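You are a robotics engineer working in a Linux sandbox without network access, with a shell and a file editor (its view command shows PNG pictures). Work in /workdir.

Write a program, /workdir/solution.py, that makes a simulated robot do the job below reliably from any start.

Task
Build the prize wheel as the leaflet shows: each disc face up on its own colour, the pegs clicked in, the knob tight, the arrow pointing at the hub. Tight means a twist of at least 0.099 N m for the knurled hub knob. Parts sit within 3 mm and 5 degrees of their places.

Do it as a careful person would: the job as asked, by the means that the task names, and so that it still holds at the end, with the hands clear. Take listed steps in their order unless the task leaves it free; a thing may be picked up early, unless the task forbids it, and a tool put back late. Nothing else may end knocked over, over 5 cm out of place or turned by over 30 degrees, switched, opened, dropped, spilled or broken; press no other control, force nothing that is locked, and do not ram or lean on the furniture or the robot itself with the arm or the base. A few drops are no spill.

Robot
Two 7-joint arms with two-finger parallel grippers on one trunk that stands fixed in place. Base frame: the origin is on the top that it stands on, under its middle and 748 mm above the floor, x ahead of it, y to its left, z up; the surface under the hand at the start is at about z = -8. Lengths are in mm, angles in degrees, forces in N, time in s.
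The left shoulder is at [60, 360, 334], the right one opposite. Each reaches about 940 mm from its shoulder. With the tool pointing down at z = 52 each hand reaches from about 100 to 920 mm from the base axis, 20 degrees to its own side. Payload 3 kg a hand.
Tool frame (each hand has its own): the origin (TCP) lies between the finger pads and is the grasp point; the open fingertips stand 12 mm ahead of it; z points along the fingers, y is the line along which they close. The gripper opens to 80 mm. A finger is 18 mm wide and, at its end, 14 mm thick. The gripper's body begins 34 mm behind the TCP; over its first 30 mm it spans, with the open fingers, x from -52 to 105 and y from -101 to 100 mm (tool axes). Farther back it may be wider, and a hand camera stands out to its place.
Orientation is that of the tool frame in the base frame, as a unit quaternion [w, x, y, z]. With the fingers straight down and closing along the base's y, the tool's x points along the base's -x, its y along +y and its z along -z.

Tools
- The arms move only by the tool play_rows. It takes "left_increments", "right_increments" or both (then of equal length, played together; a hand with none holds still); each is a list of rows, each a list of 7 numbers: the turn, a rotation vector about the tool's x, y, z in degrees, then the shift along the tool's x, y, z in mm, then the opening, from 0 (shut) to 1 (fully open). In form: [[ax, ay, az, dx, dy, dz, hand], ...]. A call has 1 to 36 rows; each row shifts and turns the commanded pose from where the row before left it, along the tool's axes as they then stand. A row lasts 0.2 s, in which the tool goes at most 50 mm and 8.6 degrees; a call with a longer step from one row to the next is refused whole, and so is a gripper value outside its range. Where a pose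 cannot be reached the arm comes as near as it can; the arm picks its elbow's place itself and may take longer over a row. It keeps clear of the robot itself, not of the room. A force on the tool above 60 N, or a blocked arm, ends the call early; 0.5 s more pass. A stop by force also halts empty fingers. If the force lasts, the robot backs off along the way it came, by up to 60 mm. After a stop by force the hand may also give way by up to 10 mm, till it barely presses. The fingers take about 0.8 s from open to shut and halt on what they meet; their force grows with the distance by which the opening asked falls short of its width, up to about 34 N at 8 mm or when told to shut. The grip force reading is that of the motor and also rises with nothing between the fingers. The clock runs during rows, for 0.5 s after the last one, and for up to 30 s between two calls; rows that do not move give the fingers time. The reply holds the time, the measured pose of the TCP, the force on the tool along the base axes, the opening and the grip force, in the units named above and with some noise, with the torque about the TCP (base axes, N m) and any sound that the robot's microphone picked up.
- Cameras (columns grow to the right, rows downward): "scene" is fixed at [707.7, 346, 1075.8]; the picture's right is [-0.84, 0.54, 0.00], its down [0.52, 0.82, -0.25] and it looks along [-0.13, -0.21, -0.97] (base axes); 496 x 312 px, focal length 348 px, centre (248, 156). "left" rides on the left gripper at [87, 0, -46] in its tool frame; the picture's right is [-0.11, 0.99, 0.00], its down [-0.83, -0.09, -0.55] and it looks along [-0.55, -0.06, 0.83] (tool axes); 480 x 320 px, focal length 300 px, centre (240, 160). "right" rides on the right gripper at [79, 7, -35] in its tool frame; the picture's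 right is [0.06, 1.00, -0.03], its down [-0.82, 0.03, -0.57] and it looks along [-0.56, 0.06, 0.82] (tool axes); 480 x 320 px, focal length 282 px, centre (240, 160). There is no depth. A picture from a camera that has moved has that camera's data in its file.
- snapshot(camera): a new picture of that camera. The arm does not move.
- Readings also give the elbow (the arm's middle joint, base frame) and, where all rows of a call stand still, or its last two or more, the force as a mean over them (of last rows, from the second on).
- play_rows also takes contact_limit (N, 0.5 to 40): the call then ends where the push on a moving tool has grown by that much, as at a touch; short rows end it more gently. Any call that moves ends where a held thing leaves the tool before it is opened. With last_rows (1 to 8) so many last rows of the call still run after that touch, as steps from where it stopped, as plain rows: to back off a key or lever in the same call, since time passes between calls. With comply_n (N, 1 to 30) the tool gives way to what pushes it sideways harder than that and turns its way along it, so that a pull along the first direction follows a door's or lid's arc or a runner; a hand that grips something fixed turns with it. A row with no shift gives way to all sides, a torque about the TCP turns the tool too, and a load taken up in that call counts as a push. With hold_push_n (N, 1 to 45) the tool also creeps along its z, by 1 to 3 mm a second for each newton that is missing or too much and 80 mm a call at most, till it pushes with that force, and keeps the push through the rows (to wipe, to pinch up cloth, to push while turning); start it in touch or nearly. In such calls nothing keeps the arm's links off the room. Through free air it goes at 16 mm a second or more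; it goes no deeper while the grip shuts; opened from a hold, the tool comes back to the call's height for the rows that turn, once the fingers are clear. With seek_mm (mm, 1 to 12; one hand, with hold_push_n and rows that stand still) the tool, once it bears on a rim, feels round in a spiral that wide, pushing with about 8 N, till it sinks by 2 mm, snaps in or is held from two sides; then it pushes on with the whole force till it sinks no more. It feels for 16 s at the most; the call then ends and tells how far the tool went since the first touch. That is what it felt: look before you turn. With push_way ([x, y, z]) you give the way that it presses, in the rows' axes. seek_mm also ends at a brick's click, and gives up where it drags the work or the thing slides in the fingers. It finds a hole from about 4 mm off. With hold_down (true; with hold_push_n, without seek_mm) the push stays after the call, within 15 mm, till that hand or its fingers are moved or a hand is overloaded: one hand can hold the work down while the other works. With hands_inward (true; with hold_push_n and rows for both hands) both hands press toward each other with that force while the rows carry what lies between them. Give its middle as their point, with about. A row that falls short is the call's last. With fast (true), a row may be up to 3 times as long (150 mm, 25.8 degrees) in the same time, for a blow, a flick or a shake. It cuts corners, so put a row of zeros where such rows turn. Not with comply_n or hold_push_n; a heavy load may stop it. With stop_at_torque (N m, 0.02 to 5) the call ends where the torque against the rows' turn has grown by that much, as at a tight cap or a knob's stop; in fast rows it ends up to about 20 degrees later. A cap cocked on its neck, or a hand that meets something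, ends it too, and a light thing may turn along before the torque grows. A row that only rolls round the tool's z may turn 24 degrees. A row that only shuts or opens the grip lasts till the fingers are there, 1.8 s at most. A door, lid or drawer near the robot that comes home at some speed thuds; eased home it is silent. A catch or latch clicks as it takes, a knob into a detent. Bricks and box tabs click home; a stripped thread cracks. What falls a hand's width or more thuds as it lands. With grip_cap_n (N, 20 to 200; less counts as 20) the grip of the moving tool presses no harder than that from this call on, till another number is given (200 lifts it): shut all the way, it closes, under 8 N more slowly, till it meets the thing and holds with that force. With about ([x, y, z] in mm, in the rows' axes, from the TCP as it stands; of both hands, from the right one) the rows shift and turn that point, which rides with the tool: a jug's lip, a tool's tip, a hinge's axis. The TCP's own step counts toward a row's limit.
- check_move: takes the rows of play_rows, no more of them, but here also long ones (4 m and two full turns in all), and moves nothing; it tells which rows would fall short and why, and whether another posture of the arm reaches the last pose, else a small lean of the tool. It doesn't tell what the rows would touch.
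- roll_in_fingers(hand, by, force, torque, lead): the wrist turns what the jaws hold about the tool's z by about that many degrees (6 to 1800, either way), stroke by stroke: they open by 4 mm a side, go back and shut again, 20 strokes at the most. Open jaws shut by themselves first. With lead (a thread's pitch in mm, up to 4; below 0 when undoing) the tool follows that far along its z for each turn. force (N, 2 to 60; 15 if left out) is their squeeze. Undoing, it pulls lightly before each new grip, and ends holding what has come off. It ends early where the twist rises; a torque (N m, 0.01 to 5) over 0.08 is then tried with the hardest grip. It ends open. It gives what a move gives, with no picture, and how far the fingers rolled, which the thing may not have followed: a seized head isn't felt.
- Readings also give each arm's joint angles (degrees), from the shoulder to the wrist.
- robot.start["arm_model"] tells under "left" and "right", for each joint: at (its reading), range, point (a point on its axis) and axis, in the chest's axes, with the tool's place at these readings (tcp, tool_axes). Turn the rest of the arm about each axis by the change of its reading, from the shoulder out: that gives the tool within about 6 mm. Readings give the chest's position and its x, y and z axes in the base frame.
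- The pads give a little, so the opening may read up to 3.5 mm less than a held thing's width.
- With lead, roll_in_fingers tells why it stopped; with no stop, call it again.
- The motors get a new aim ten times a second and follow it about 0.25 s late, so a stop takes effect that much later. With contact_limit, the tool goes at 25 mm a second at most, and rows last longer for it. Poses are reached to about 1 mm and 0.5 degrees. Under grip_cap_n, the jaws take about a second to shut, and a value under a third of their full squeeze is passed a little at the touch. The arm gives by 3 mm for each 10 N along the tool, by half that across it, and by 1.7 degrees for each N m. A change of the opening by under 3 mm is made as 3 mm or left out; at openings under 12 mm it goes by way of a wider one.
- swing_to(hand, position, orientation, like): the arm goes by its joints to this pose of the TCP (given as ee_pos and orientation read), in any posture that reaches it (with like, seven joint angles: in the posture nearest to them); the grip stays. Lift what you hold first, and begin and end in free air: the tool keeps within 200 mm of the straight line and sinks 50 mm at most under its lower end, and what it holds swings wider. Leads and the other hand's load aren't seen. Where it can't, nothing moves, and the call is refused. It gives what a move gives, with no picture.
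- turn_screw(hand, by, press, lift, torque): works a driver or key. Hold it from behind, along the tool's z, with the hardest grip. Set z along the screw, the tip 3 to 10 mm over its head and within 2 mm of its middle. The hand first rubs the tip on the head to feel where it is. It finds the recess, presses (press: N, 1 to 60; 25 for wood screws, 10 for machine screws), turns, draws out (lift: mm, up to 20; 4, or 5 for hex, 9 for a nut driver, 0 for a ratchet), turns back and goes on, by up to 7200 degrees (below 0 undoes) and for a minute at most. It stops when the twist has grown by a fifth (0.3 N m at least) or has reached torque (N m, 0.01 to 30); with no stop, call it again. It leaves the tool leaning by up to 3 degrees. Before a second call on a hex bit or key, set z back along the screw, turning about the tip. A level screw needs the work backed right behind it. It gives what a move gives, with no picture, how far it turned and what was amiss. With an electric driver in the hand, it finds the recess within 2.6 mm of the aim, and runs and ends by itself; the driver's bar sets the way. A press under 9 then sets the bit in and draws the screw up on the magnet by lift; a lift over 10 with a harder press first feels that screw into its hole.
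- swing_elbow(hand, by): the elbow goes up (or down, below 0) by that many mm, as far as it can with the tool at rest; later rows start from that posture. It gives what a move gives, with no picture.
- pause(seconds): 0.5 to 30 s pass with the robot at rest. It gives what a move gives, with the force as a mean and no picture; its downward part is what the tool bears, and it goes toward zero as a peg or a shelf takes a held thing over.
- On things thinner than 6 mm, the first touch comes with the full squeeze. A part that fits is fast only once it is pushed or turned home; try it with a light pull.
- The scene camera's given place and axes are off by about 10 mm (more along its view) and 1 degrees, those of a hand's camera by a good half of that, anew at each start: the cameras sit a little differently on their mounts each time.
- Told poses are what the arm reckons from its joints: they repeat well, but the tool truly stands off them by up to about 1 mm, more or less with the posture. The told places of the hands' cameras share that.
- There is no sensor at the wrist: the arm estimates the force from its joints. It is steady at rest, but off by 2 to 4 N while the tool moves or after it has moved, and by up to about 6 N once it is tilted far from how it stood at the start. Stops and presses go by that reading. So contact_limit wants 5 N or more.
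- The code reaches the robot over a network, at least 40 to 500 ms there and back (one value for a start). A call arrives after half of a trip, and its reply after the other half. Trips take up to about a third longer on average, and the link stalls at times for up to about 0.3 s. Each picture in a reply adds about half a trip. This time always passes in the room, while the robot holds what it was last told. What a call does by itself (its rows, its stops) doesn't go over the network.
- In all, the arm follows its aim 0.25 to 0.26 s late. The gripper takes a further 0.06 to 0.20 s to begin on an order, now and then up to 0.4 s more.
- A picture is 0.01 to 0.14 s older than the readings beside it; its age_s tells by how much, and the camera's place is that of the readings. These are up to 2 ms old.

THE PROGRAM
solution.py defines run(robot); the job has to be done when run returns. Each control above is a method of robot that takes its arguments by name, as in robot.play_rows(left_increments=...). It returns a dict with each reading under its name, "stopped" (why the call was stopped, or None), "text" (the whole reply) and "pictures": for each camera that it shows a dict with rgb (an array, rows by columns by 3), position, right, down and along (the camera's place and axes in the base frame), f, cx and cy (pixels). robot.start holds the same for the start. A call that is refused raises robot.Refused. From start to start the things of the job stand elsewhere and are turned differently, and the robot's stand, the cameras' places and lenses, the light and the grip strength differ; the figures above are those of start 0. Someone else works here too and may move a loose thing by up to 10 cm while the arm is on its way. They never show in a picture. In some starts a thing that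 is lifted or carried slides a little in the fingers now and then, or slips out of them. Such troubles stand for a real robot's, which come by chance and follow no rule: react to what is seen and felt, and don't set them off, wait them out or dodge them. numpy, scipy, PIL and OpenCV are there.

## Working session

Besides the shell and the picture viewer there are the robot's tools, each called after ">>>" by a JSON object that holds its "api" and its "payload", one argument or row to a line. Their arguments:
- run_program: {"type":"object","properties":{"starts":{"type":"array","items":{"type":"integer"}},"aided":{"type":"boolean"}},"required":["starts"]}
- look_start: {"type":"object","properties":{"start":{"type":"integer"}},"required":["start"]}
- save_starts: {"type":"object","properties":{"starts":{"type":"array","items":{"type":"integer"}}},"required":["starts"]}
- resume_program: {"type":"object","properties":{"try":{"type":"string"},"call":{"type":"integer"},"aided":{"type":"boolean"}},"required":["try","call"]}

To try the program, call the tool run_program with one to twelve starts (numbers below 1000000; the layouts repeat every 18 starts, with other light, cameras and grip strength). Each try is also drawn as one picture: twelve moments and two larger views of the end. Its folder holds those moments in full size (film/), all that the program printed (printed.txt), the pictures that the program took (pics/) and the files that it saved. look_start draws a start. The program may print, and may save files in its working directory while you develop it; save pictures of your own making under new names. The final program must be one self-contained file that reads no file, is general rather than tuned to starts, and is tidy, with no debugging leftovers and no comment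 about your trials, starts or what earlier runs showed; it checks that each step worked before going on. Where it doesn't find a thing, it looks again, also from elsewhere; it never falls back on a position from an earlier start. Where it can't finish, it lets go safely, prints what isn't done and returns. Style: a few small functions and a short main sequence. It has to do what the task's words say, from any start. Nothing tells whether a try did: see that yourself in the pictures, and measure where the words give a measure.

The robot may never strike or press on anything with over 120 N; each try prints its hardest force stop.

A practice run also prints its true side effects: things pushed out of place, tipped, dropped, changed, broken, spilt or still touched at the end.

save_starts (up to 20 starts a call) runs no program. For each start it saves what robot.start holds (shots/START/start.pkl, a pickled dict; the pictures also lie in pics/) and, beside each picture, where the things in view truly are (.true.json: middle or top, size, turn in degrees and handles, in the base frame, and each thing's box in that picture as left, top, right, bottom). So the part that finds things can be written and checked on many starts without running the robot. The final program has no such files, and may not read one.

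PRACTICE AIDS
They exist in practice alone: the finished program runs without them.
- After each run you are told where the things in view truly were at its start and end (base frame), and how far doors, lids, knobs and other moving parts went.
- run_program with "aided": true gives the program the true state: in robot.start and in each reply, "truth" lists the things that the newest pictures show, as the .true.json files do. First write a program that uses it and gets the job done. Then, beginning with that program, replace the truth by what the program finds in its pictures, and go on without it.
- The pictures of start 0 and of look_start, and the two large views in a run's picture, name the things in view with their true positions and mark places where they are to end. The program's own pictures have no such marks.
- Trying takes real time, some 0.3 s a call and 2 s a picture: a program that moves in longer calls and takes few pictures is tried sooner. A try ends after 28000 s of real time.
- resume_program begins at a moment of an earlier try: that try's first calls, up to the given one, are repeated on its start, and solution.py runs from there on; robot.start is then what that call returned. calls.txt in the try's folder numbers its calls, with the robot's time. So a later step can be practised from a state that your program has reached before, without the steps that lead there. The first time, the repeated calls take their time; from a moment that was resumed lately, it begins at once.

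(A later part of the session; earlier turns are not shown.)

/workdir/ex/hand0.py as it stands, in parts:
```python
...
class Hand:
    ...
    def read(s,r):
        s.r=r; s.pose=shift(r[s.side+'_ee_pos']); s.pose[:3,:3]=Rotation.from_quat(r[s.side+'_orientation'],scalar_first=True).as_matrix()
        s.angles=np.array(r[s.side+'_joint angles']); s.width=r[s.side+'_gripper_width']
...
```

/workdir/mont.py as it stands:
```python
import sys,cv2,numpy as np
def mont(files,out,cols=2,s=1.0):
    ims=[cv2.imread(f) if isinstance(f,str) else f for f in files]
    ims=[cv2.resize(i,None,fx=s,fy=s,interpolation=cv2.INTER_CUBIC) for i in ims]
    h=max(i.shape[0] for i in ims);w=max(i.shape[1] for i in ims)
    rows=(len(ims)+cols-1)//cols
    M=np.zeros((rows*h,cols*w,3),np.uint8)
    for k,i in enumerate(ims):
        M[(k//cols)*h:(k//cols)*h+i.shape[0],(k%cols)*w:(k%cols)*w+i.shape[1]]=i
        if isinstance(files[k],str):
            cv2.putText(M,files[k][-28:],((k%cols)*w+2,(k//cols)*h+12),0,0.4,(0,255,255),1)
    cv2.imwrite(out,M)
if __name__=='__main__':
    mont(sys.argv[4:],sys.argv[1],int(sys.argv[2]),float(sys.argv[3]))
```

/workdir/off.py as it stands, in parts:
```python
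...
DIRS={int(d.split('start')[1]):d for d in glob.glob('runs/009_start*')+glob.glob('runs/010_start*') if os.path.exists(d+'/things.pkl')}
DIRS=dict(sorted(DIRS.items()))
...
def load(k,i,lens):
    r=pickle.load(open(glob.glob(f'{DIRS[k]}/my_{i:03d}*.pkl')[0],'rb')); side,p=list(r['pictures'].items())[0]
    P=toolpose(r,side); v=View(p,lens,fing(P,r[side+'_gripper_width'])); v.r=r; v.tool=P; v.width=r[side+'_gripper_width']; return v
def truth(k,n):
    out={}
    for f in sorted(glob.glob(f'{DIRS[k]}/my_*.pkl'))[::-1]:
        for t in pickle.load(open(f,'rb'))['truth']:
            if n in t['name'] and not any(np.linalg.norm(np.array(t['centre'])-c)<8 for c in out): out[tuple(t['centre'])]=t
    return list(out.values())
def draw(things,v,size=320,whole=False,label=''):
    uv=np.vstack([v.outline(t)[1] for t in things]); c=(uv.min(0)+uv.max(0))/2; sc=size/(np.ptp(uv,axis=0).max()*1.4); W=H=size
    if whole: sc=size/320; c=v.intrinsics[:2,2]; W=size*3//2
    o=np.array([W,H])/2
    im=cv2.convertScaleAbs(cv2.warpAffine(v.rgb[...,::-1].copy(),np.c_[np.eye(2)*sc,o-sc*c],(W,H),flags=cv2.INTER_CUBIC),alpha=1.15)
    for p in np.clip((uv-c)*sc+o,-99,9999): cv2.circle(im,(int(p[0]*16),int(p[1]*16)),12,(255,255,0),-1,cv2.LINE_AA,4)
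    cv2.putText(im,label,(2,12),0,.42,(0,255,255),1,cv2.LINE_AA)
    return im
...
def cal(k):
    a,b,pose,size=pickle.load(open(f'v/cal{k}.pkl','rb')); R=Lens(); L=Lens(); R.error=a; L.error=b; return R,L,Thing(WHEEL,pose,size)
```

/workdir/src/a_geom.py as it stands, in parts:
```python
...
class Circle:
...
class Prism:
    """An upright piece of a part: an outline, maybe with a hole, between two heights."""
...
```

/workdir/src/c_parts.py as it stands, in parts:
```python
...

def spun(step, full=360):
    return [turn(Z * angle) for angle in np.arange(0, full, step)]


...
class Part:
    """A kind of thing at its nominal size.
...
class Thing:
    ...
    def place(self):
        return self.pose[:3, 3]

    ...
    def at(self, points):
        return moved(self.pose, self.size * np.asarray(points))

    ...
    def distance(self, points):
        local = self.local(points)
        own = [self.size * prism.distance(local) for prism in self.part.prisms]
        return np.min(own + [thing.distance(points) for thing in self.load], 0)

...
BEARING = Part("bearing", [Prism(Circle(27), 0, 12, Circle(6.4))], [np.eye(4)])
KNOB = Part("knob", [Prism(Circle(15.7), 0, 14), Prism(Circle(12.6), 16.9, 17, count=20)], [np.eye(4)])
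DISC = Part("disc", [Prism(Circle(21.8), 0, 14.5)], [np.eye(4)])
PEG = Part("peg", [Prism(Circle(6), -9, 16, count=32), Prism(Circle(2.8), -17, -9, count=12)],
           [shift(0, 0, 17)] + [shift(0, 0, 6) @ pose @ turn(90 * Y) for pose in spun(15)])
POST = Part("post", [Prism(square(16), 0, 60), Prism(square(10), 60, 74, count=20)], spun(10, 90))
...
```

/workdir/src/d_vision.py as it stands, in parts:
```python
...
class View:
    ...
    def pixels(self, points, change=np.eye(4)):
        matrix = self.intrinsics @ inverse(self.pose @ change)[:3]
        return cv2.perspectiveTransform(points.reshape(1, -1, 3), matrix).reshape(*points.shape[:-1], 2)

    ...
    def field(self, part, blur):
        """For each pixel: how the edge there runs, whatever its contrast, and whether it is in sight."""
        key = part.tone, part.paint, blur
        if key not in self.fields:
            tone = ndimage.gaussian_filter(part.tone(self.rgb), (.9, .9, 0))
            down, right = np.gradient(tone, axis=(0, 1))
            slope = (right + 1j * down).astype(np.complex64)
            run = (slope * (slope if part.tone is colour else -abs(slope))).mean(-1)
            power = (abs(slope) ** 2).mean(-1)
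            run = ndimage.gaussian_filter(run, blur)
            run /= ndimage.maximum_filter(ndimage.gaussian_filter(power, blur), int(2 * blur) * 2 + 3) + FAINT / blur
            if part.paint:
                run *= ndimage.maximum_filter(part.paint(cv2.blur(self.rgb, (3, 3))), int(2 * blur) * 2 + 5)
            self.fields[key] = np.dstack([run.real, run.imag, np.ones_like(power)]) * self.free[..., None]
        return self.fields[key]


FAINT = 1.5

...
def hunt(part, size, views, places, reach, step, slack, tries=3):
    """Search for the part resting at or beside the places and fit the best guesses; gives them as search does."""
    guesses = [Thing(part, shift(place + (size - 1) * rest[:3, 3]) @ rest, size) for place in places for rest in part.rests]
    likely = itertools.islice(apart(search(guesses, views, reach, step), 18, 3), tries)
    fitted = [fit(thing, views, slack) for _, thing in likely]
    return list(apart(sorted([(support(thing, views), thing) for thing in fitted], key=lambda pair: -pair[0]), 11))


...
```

View /workdir/v/a.png

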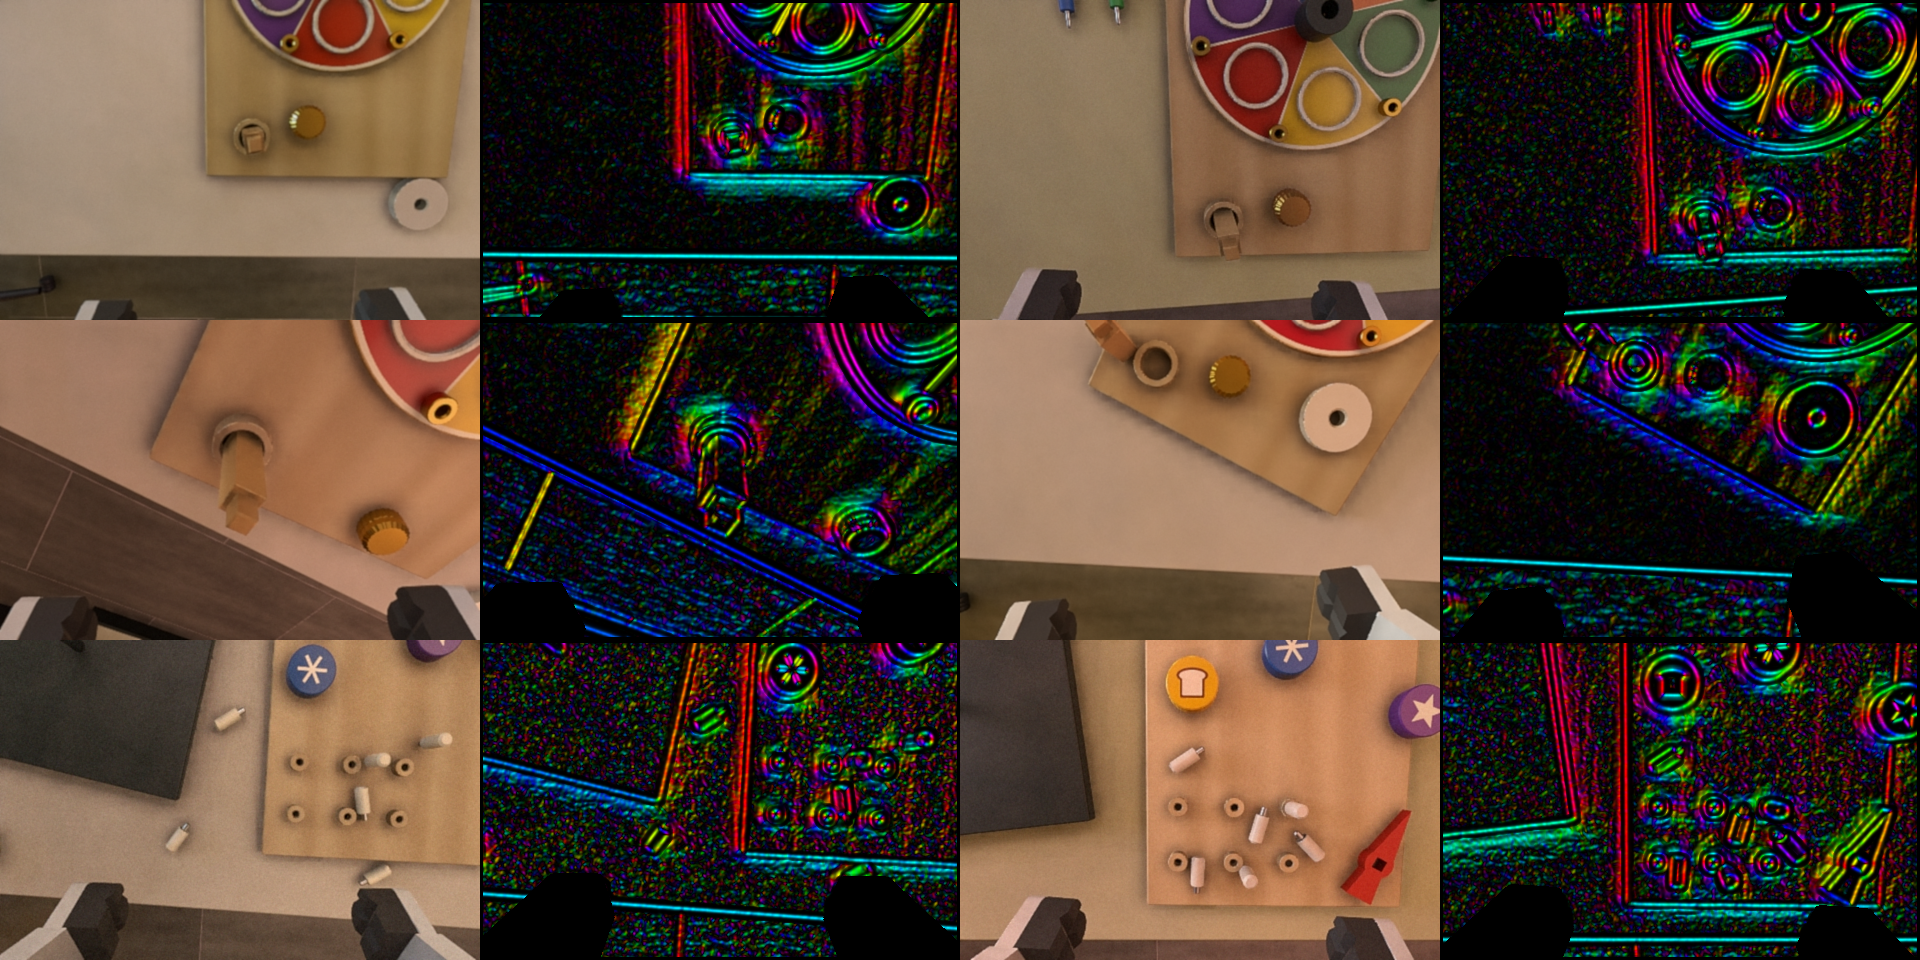

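```bash
cd /workdir && python3 - <<'E'
s=open('src/d_vision.py').read()
s=s.replace('''            tone = ndimage.gaussian_filter(part.tone(self.rgb), (.9, .9, 0))
''','''            tone = ndimage.gaussian_filter(part.tone(self.rgb), (.9, .9, 0))
            tone -= SOFT * ndimage.gaussian_filter(tone, (WIDE, WIDE, 0))
''').replace("FAINT = 1.5","FAINT, SOFT, WIDE = 3, 1, 2.5")
open('src/d_vision.py','w').write(s)
s=open('src/c_parts.py').read()
s=s.replace('''def spun''','''def brassiness(rgb):
    return 150 * (rgb[..., :1] - rgb[..., 2:]) / (rgb[..., :1] + rgb[..., 2:] + 15)


def spun''')
s=s.replace('''KNOB = Part("knob", [Prism(Circle(15.7), 0, 14), Prism(Circle(12.6), 16.9, 17, count=20)], [np.eye(4)])''','''KNOB = Part("knob", [Prism(Circle(15.7), 0, 14), Prism(Circle(12.6), 14, 17, count=0)], [np.eye(4)], brassiness)''')
open('src/c_parts.py','w').write(s)
E
cat > t2.py <<'E'
import off
from off import *
name=sys.argv[1]
for a in sys.argv[2:]: exec(a,off.__dict__)
part,mid,ids,n={'bearing':(BEARING,6,(0,1,4),1),'knob':(KNOB,8.5,(0,1,4,5),1),'post':(POST,37,(1,4,5),1),'peg':(PEG,0,(12,13,14),6)}[name]
D=[]; out=[]; E=[]; tt=0
for k in DIRS:
    R,L,w=cal(k); s=w.size; table=w.place[2]-20*s
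    vs=[load(k,i,R if i<8 else L) for i in ids]; t0=time.time()
    places=[np.array([x,y,z]) for x in(540,620,700) for y in (range(-400,81,80) if n==1 else range(130,460,80)) for z in(table,table+12*s)]
    f=[x for x in hunt(part,s,vs,places,40,2.5,(3,3,.5,0,0,8),24 if n==1 else 50) if w.distance(x[1].place)>12]; tt+=time.time()-t0
    T=np.array([t['centre'] for t in truth(k,name)]).reshape(-1,3)
    if not len(T): T=f[0][1].at([0,0,mid])[None]
    good=[];bad=[(0,0)]
    for sc,b in f:
        e=b.at([0,0,mid])-T; e=e[np.linalg.norm(e,axis=1).argmin()]
        if np.linalg.norm(e[:2])<8: good.append(sc); E.append(e)
        else: bad.append((sc,b))
    out.append('%d:%d %.2f/%.2f'%(k,len(good)-len(T),min(good+[9]),max(b[0] for b in bad)))
    D.append(draw([x[1] for x in f[:n]],vs[-1 if n==1 else 1],260 if n==1 else 380,label=str(k)))
E=np.array(E); print(sys.argv[1:],'t %.1f'%(tt/13),' '.join(out),'med',np.median(abs(E),0),'big xy',(np.linalg.norm(E[:,:2],axis=1)>2.5).sum(),'z',(abs(E[:,2])>4).sum(),'of',len(E))
mont(D,'v/a.png',7 if n==1 else 5)
E
(python3 t2.py knob; python3 t2.py peg;  python3 t2.py post FAINT=8) & (python3 t2.py post; python3 t2.py peg PEG.tone=whiteness ); wait
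```

```text
['knob'] t 0.9 1:0 0.53/0.12 2:0 0.38/0.16 3:0 0.42/0.10 4:0 0.33/0.19 6:0 0.42/0.18 7:0 0.41/0.00 9:0 0.48/0.08 10:0 0.58/0.20 11:0 0.30/0.19 12:0 0.47/0.11 13:0 0.44/0.12 14:0 0.32/0.16 16:0 0.45/0.16 med [0. 0. 0.] big xy 1 z 0 of 13
['post'] t 8.0 1:0 0.32/0.15 2:0 0.31/0.15 3:0 0.22/0.24 4:0 0.29/0.18 6:0 0.26/0.17 7:0 0.25/0.17 9:0 0.31/0.26 10:0 0.26/0.23 11:0 0.31/0.14 12:0 0.31/0.20 13:0 0.23/0.20 14:0 0.34/0.21 16:0 0.33/0.18 med [0.71 0.47 0.52] big xy 0 z 0 of 13
['peg'] t 8.1 1:0 0.24/0.25 2:0 0.26/0.22 3:-1 0.26/0.34 4:0 0.23/0.28 6:-1 0.21/0.22 7:-2 0.23/0.27 9:0 0.20/0.31 10:-1 0.25/0.25 11:-1 0.19/0.36 12:-2 0.23/0.28 13:0 0.18/0.22 14:-1 0.25/0.31 16:-1 0.24/0.23 med [0.71 0.55 0.99] big xy 5 z 1 of 63
['post', 'FAINT=8'] t 7.4 1:0 0.30/0.15 2:0 0.29/0.14 3:0 0.19/0.21 4:0 0.26/0.16 6:0 0.23/0.14 7:0 0.21/0.13 9:0 0.28/0.23 10:0 0.24/0.20 11:0 0.28/0.14 12:0 0.29/0.19 13:0 0.18/0.16 14:0 0.32/0.19 16:0 0.32/0.17 med [0.71 0.47 0.52] big xy 0 z 0 of 13
['peg', 'PEG.tone=whiteness'] t 10.4 1:1 0.18/0.25 2:0 0.26/0.21 3:0 0.25/0.27 4:0 0.35/0.25 6:0 0.32/0.23 7:0 0.25/0.29 9:0 0.26/0.40 10:-1 0.37/0.34 11:0 0.14/0.33 12:0 0.21/0.19 13:0 0.22/0.24 14:0 0.28/0.31 16:0 0.27/0.34 med [0.85 0.55 0.79] big xy 10 z 6 of 73
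```

View /workdir/v/a.png

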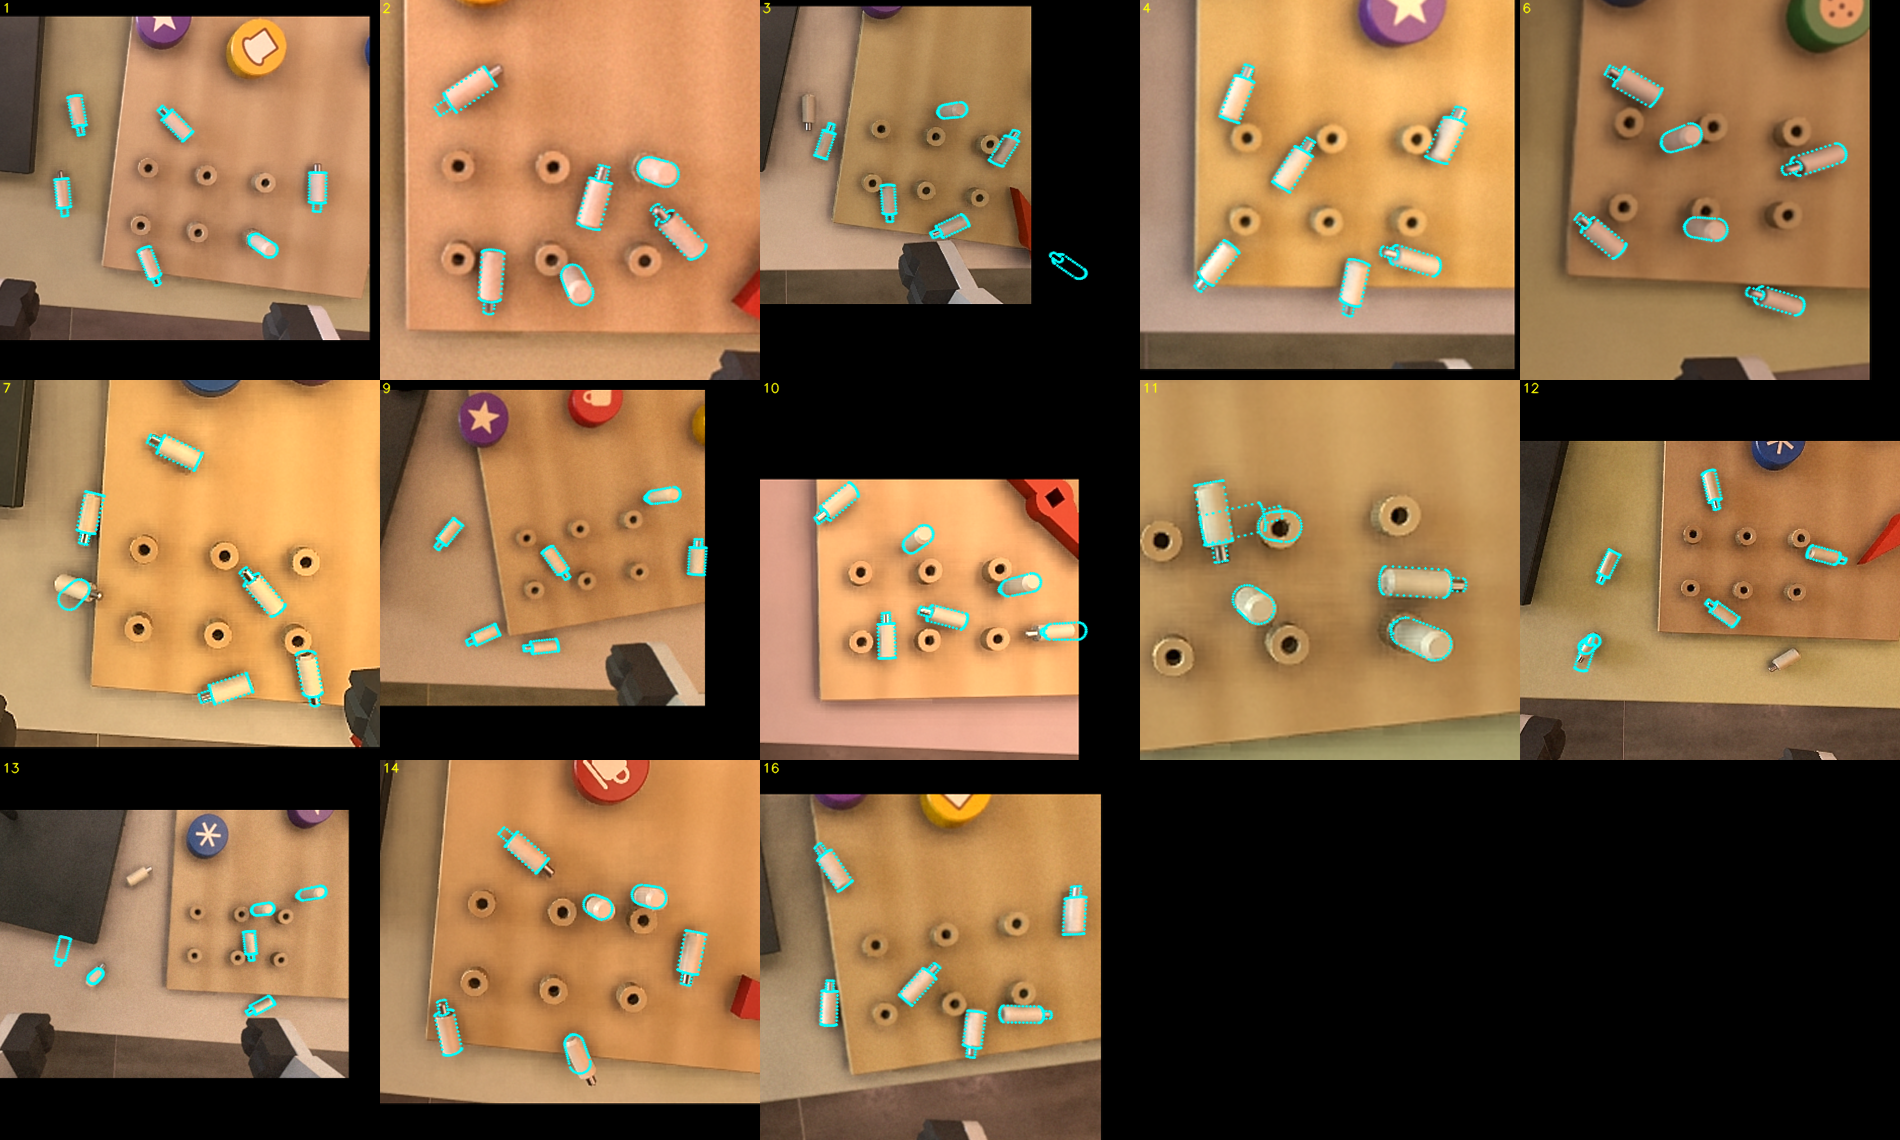

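```bash
cd /workdir && cat > t4.py <<'E'
import off
from off import *
for a in sys.argv[1:]: exec(a,off.__dict__)
D=[]
for k in DIRS:
    R,L,w=cal(k); s=w.size; table=w.place[2]-20*s
    vs=[load(k,i,L) for i in (13,14,16,17,18)]
    for v in vs[2:]:
        T=truth(k,'peg'); t=min(T,key=lambda t:np.linalg.norm(v.pixels(np.array(t['centre']))-[240,160])); c=np.array(t['centre'])
        f=hunt(PEG,s,[v,vs[0],vs[1]],[np.r_[c[:2],z] for z in(table,table+12*s)],8,1.5,(3,3,.5,0,0,8),6)
        sc,b=f[0]
        D.append(draw([b],v,235,label='%d %.2f %s'%(k,sc,(b.place-c).round(1))))
mont(D,'v/a.png',8)
E
python3 t4.py
```

```text
(no output)
```

View /workdir/v/a.png

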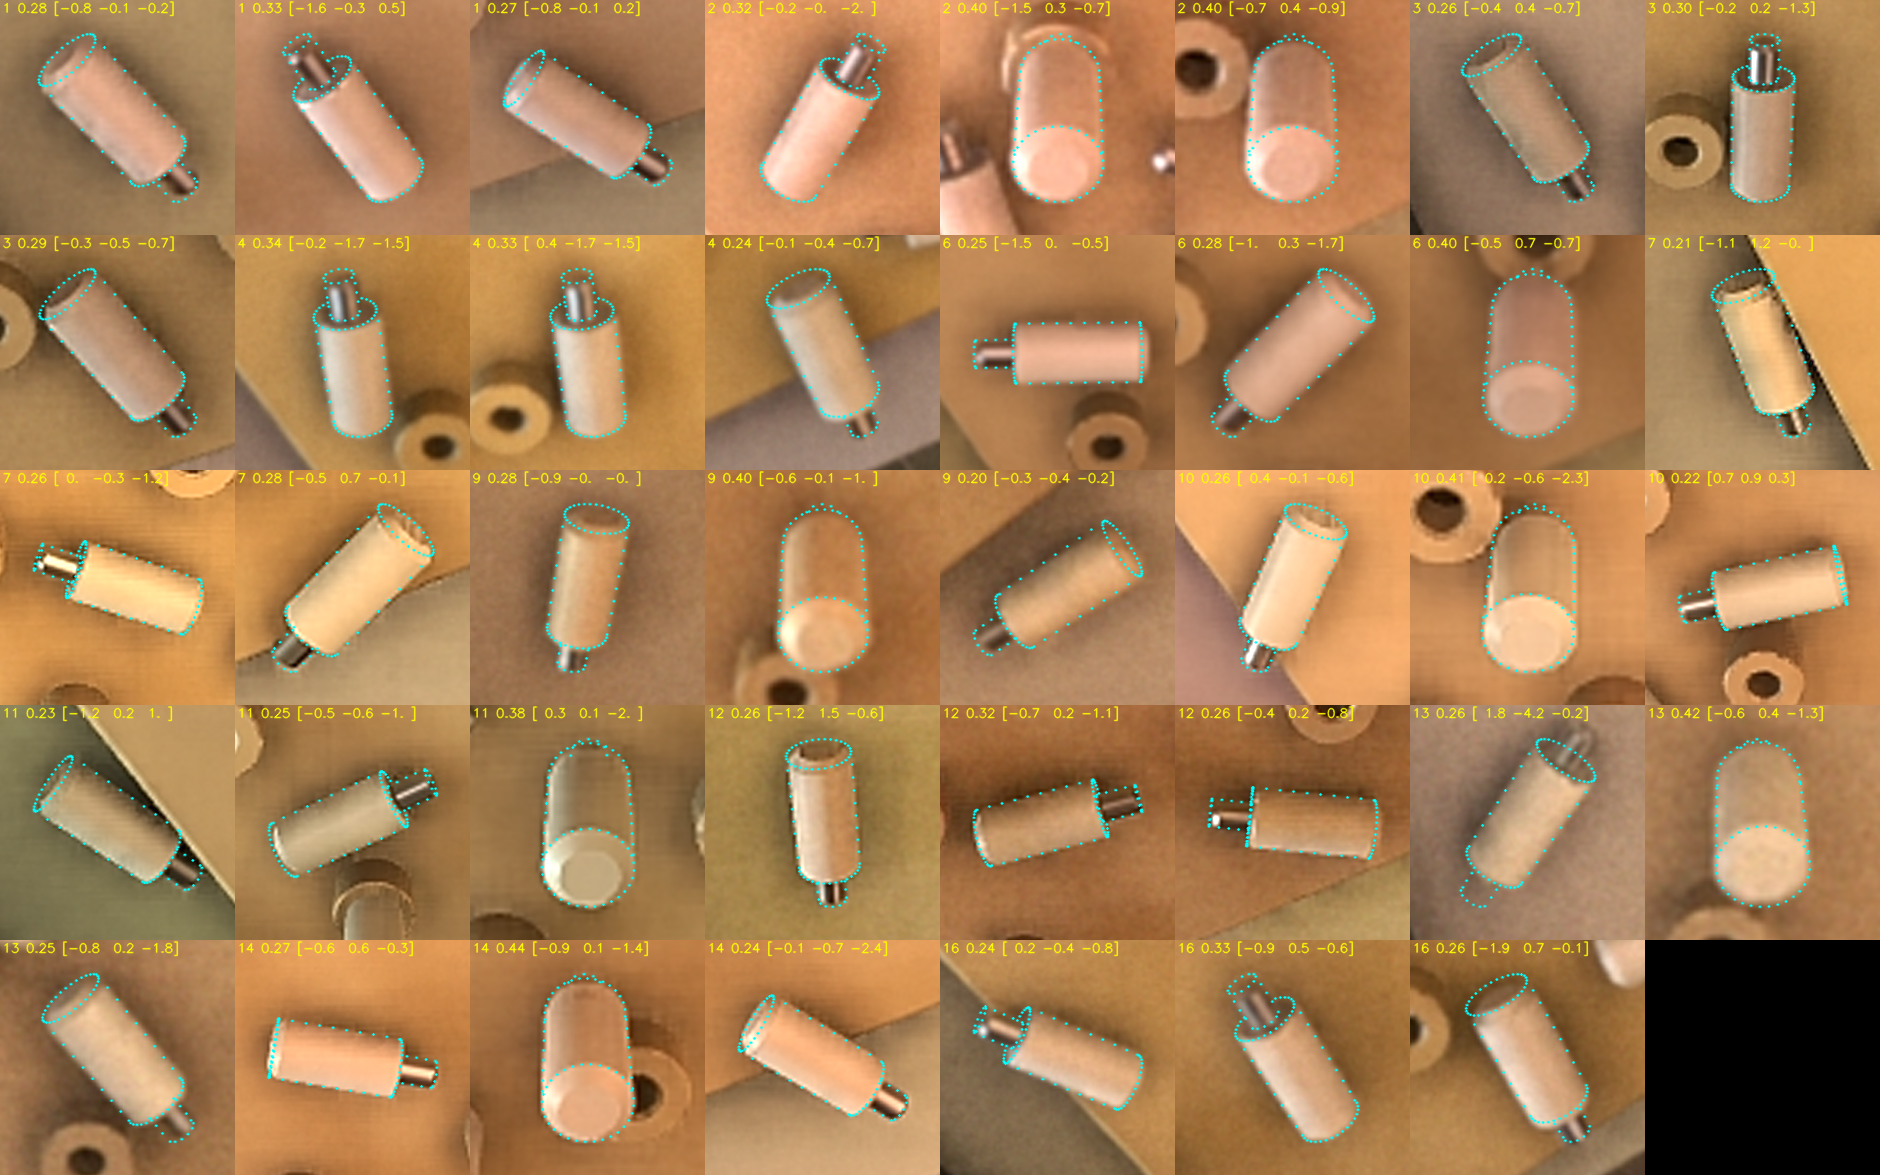

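```bash
cd /workdir && cat > t3.py <<'E'
from off import *
def standout(rgb):
    ratio=np.log((cv2.GaussianBlur(rgb,(0,0),.8)+10)/(cv2.medianBlur(rgb.astype(np.uint8),81)+10.))
    light=ratio.mean(-1,keepdims=True)
    return 600*np.linalg.norm(ratio-light,axis=-1,keepdims=True), 250*np.clip(light,-.1,9)+25
D=[]
for k,i in ((3,13),(6,13),(13,16),(9,18),(12,13),(4,18)):
    R,L,w=cal(k); v=load(k,i,L)
    D.append(v.rgb[...,::-1].astype(np.uint8)); a,b=standout(v.rgb)
    for x in a,b,(a+b)*.8: D.append(np.repeat(x.clip(0,255).astype(np.uint8),3,2))
mont(D,'v/a.png',4,.85)
E
python3 t3.py
```

```text
(no output)
```

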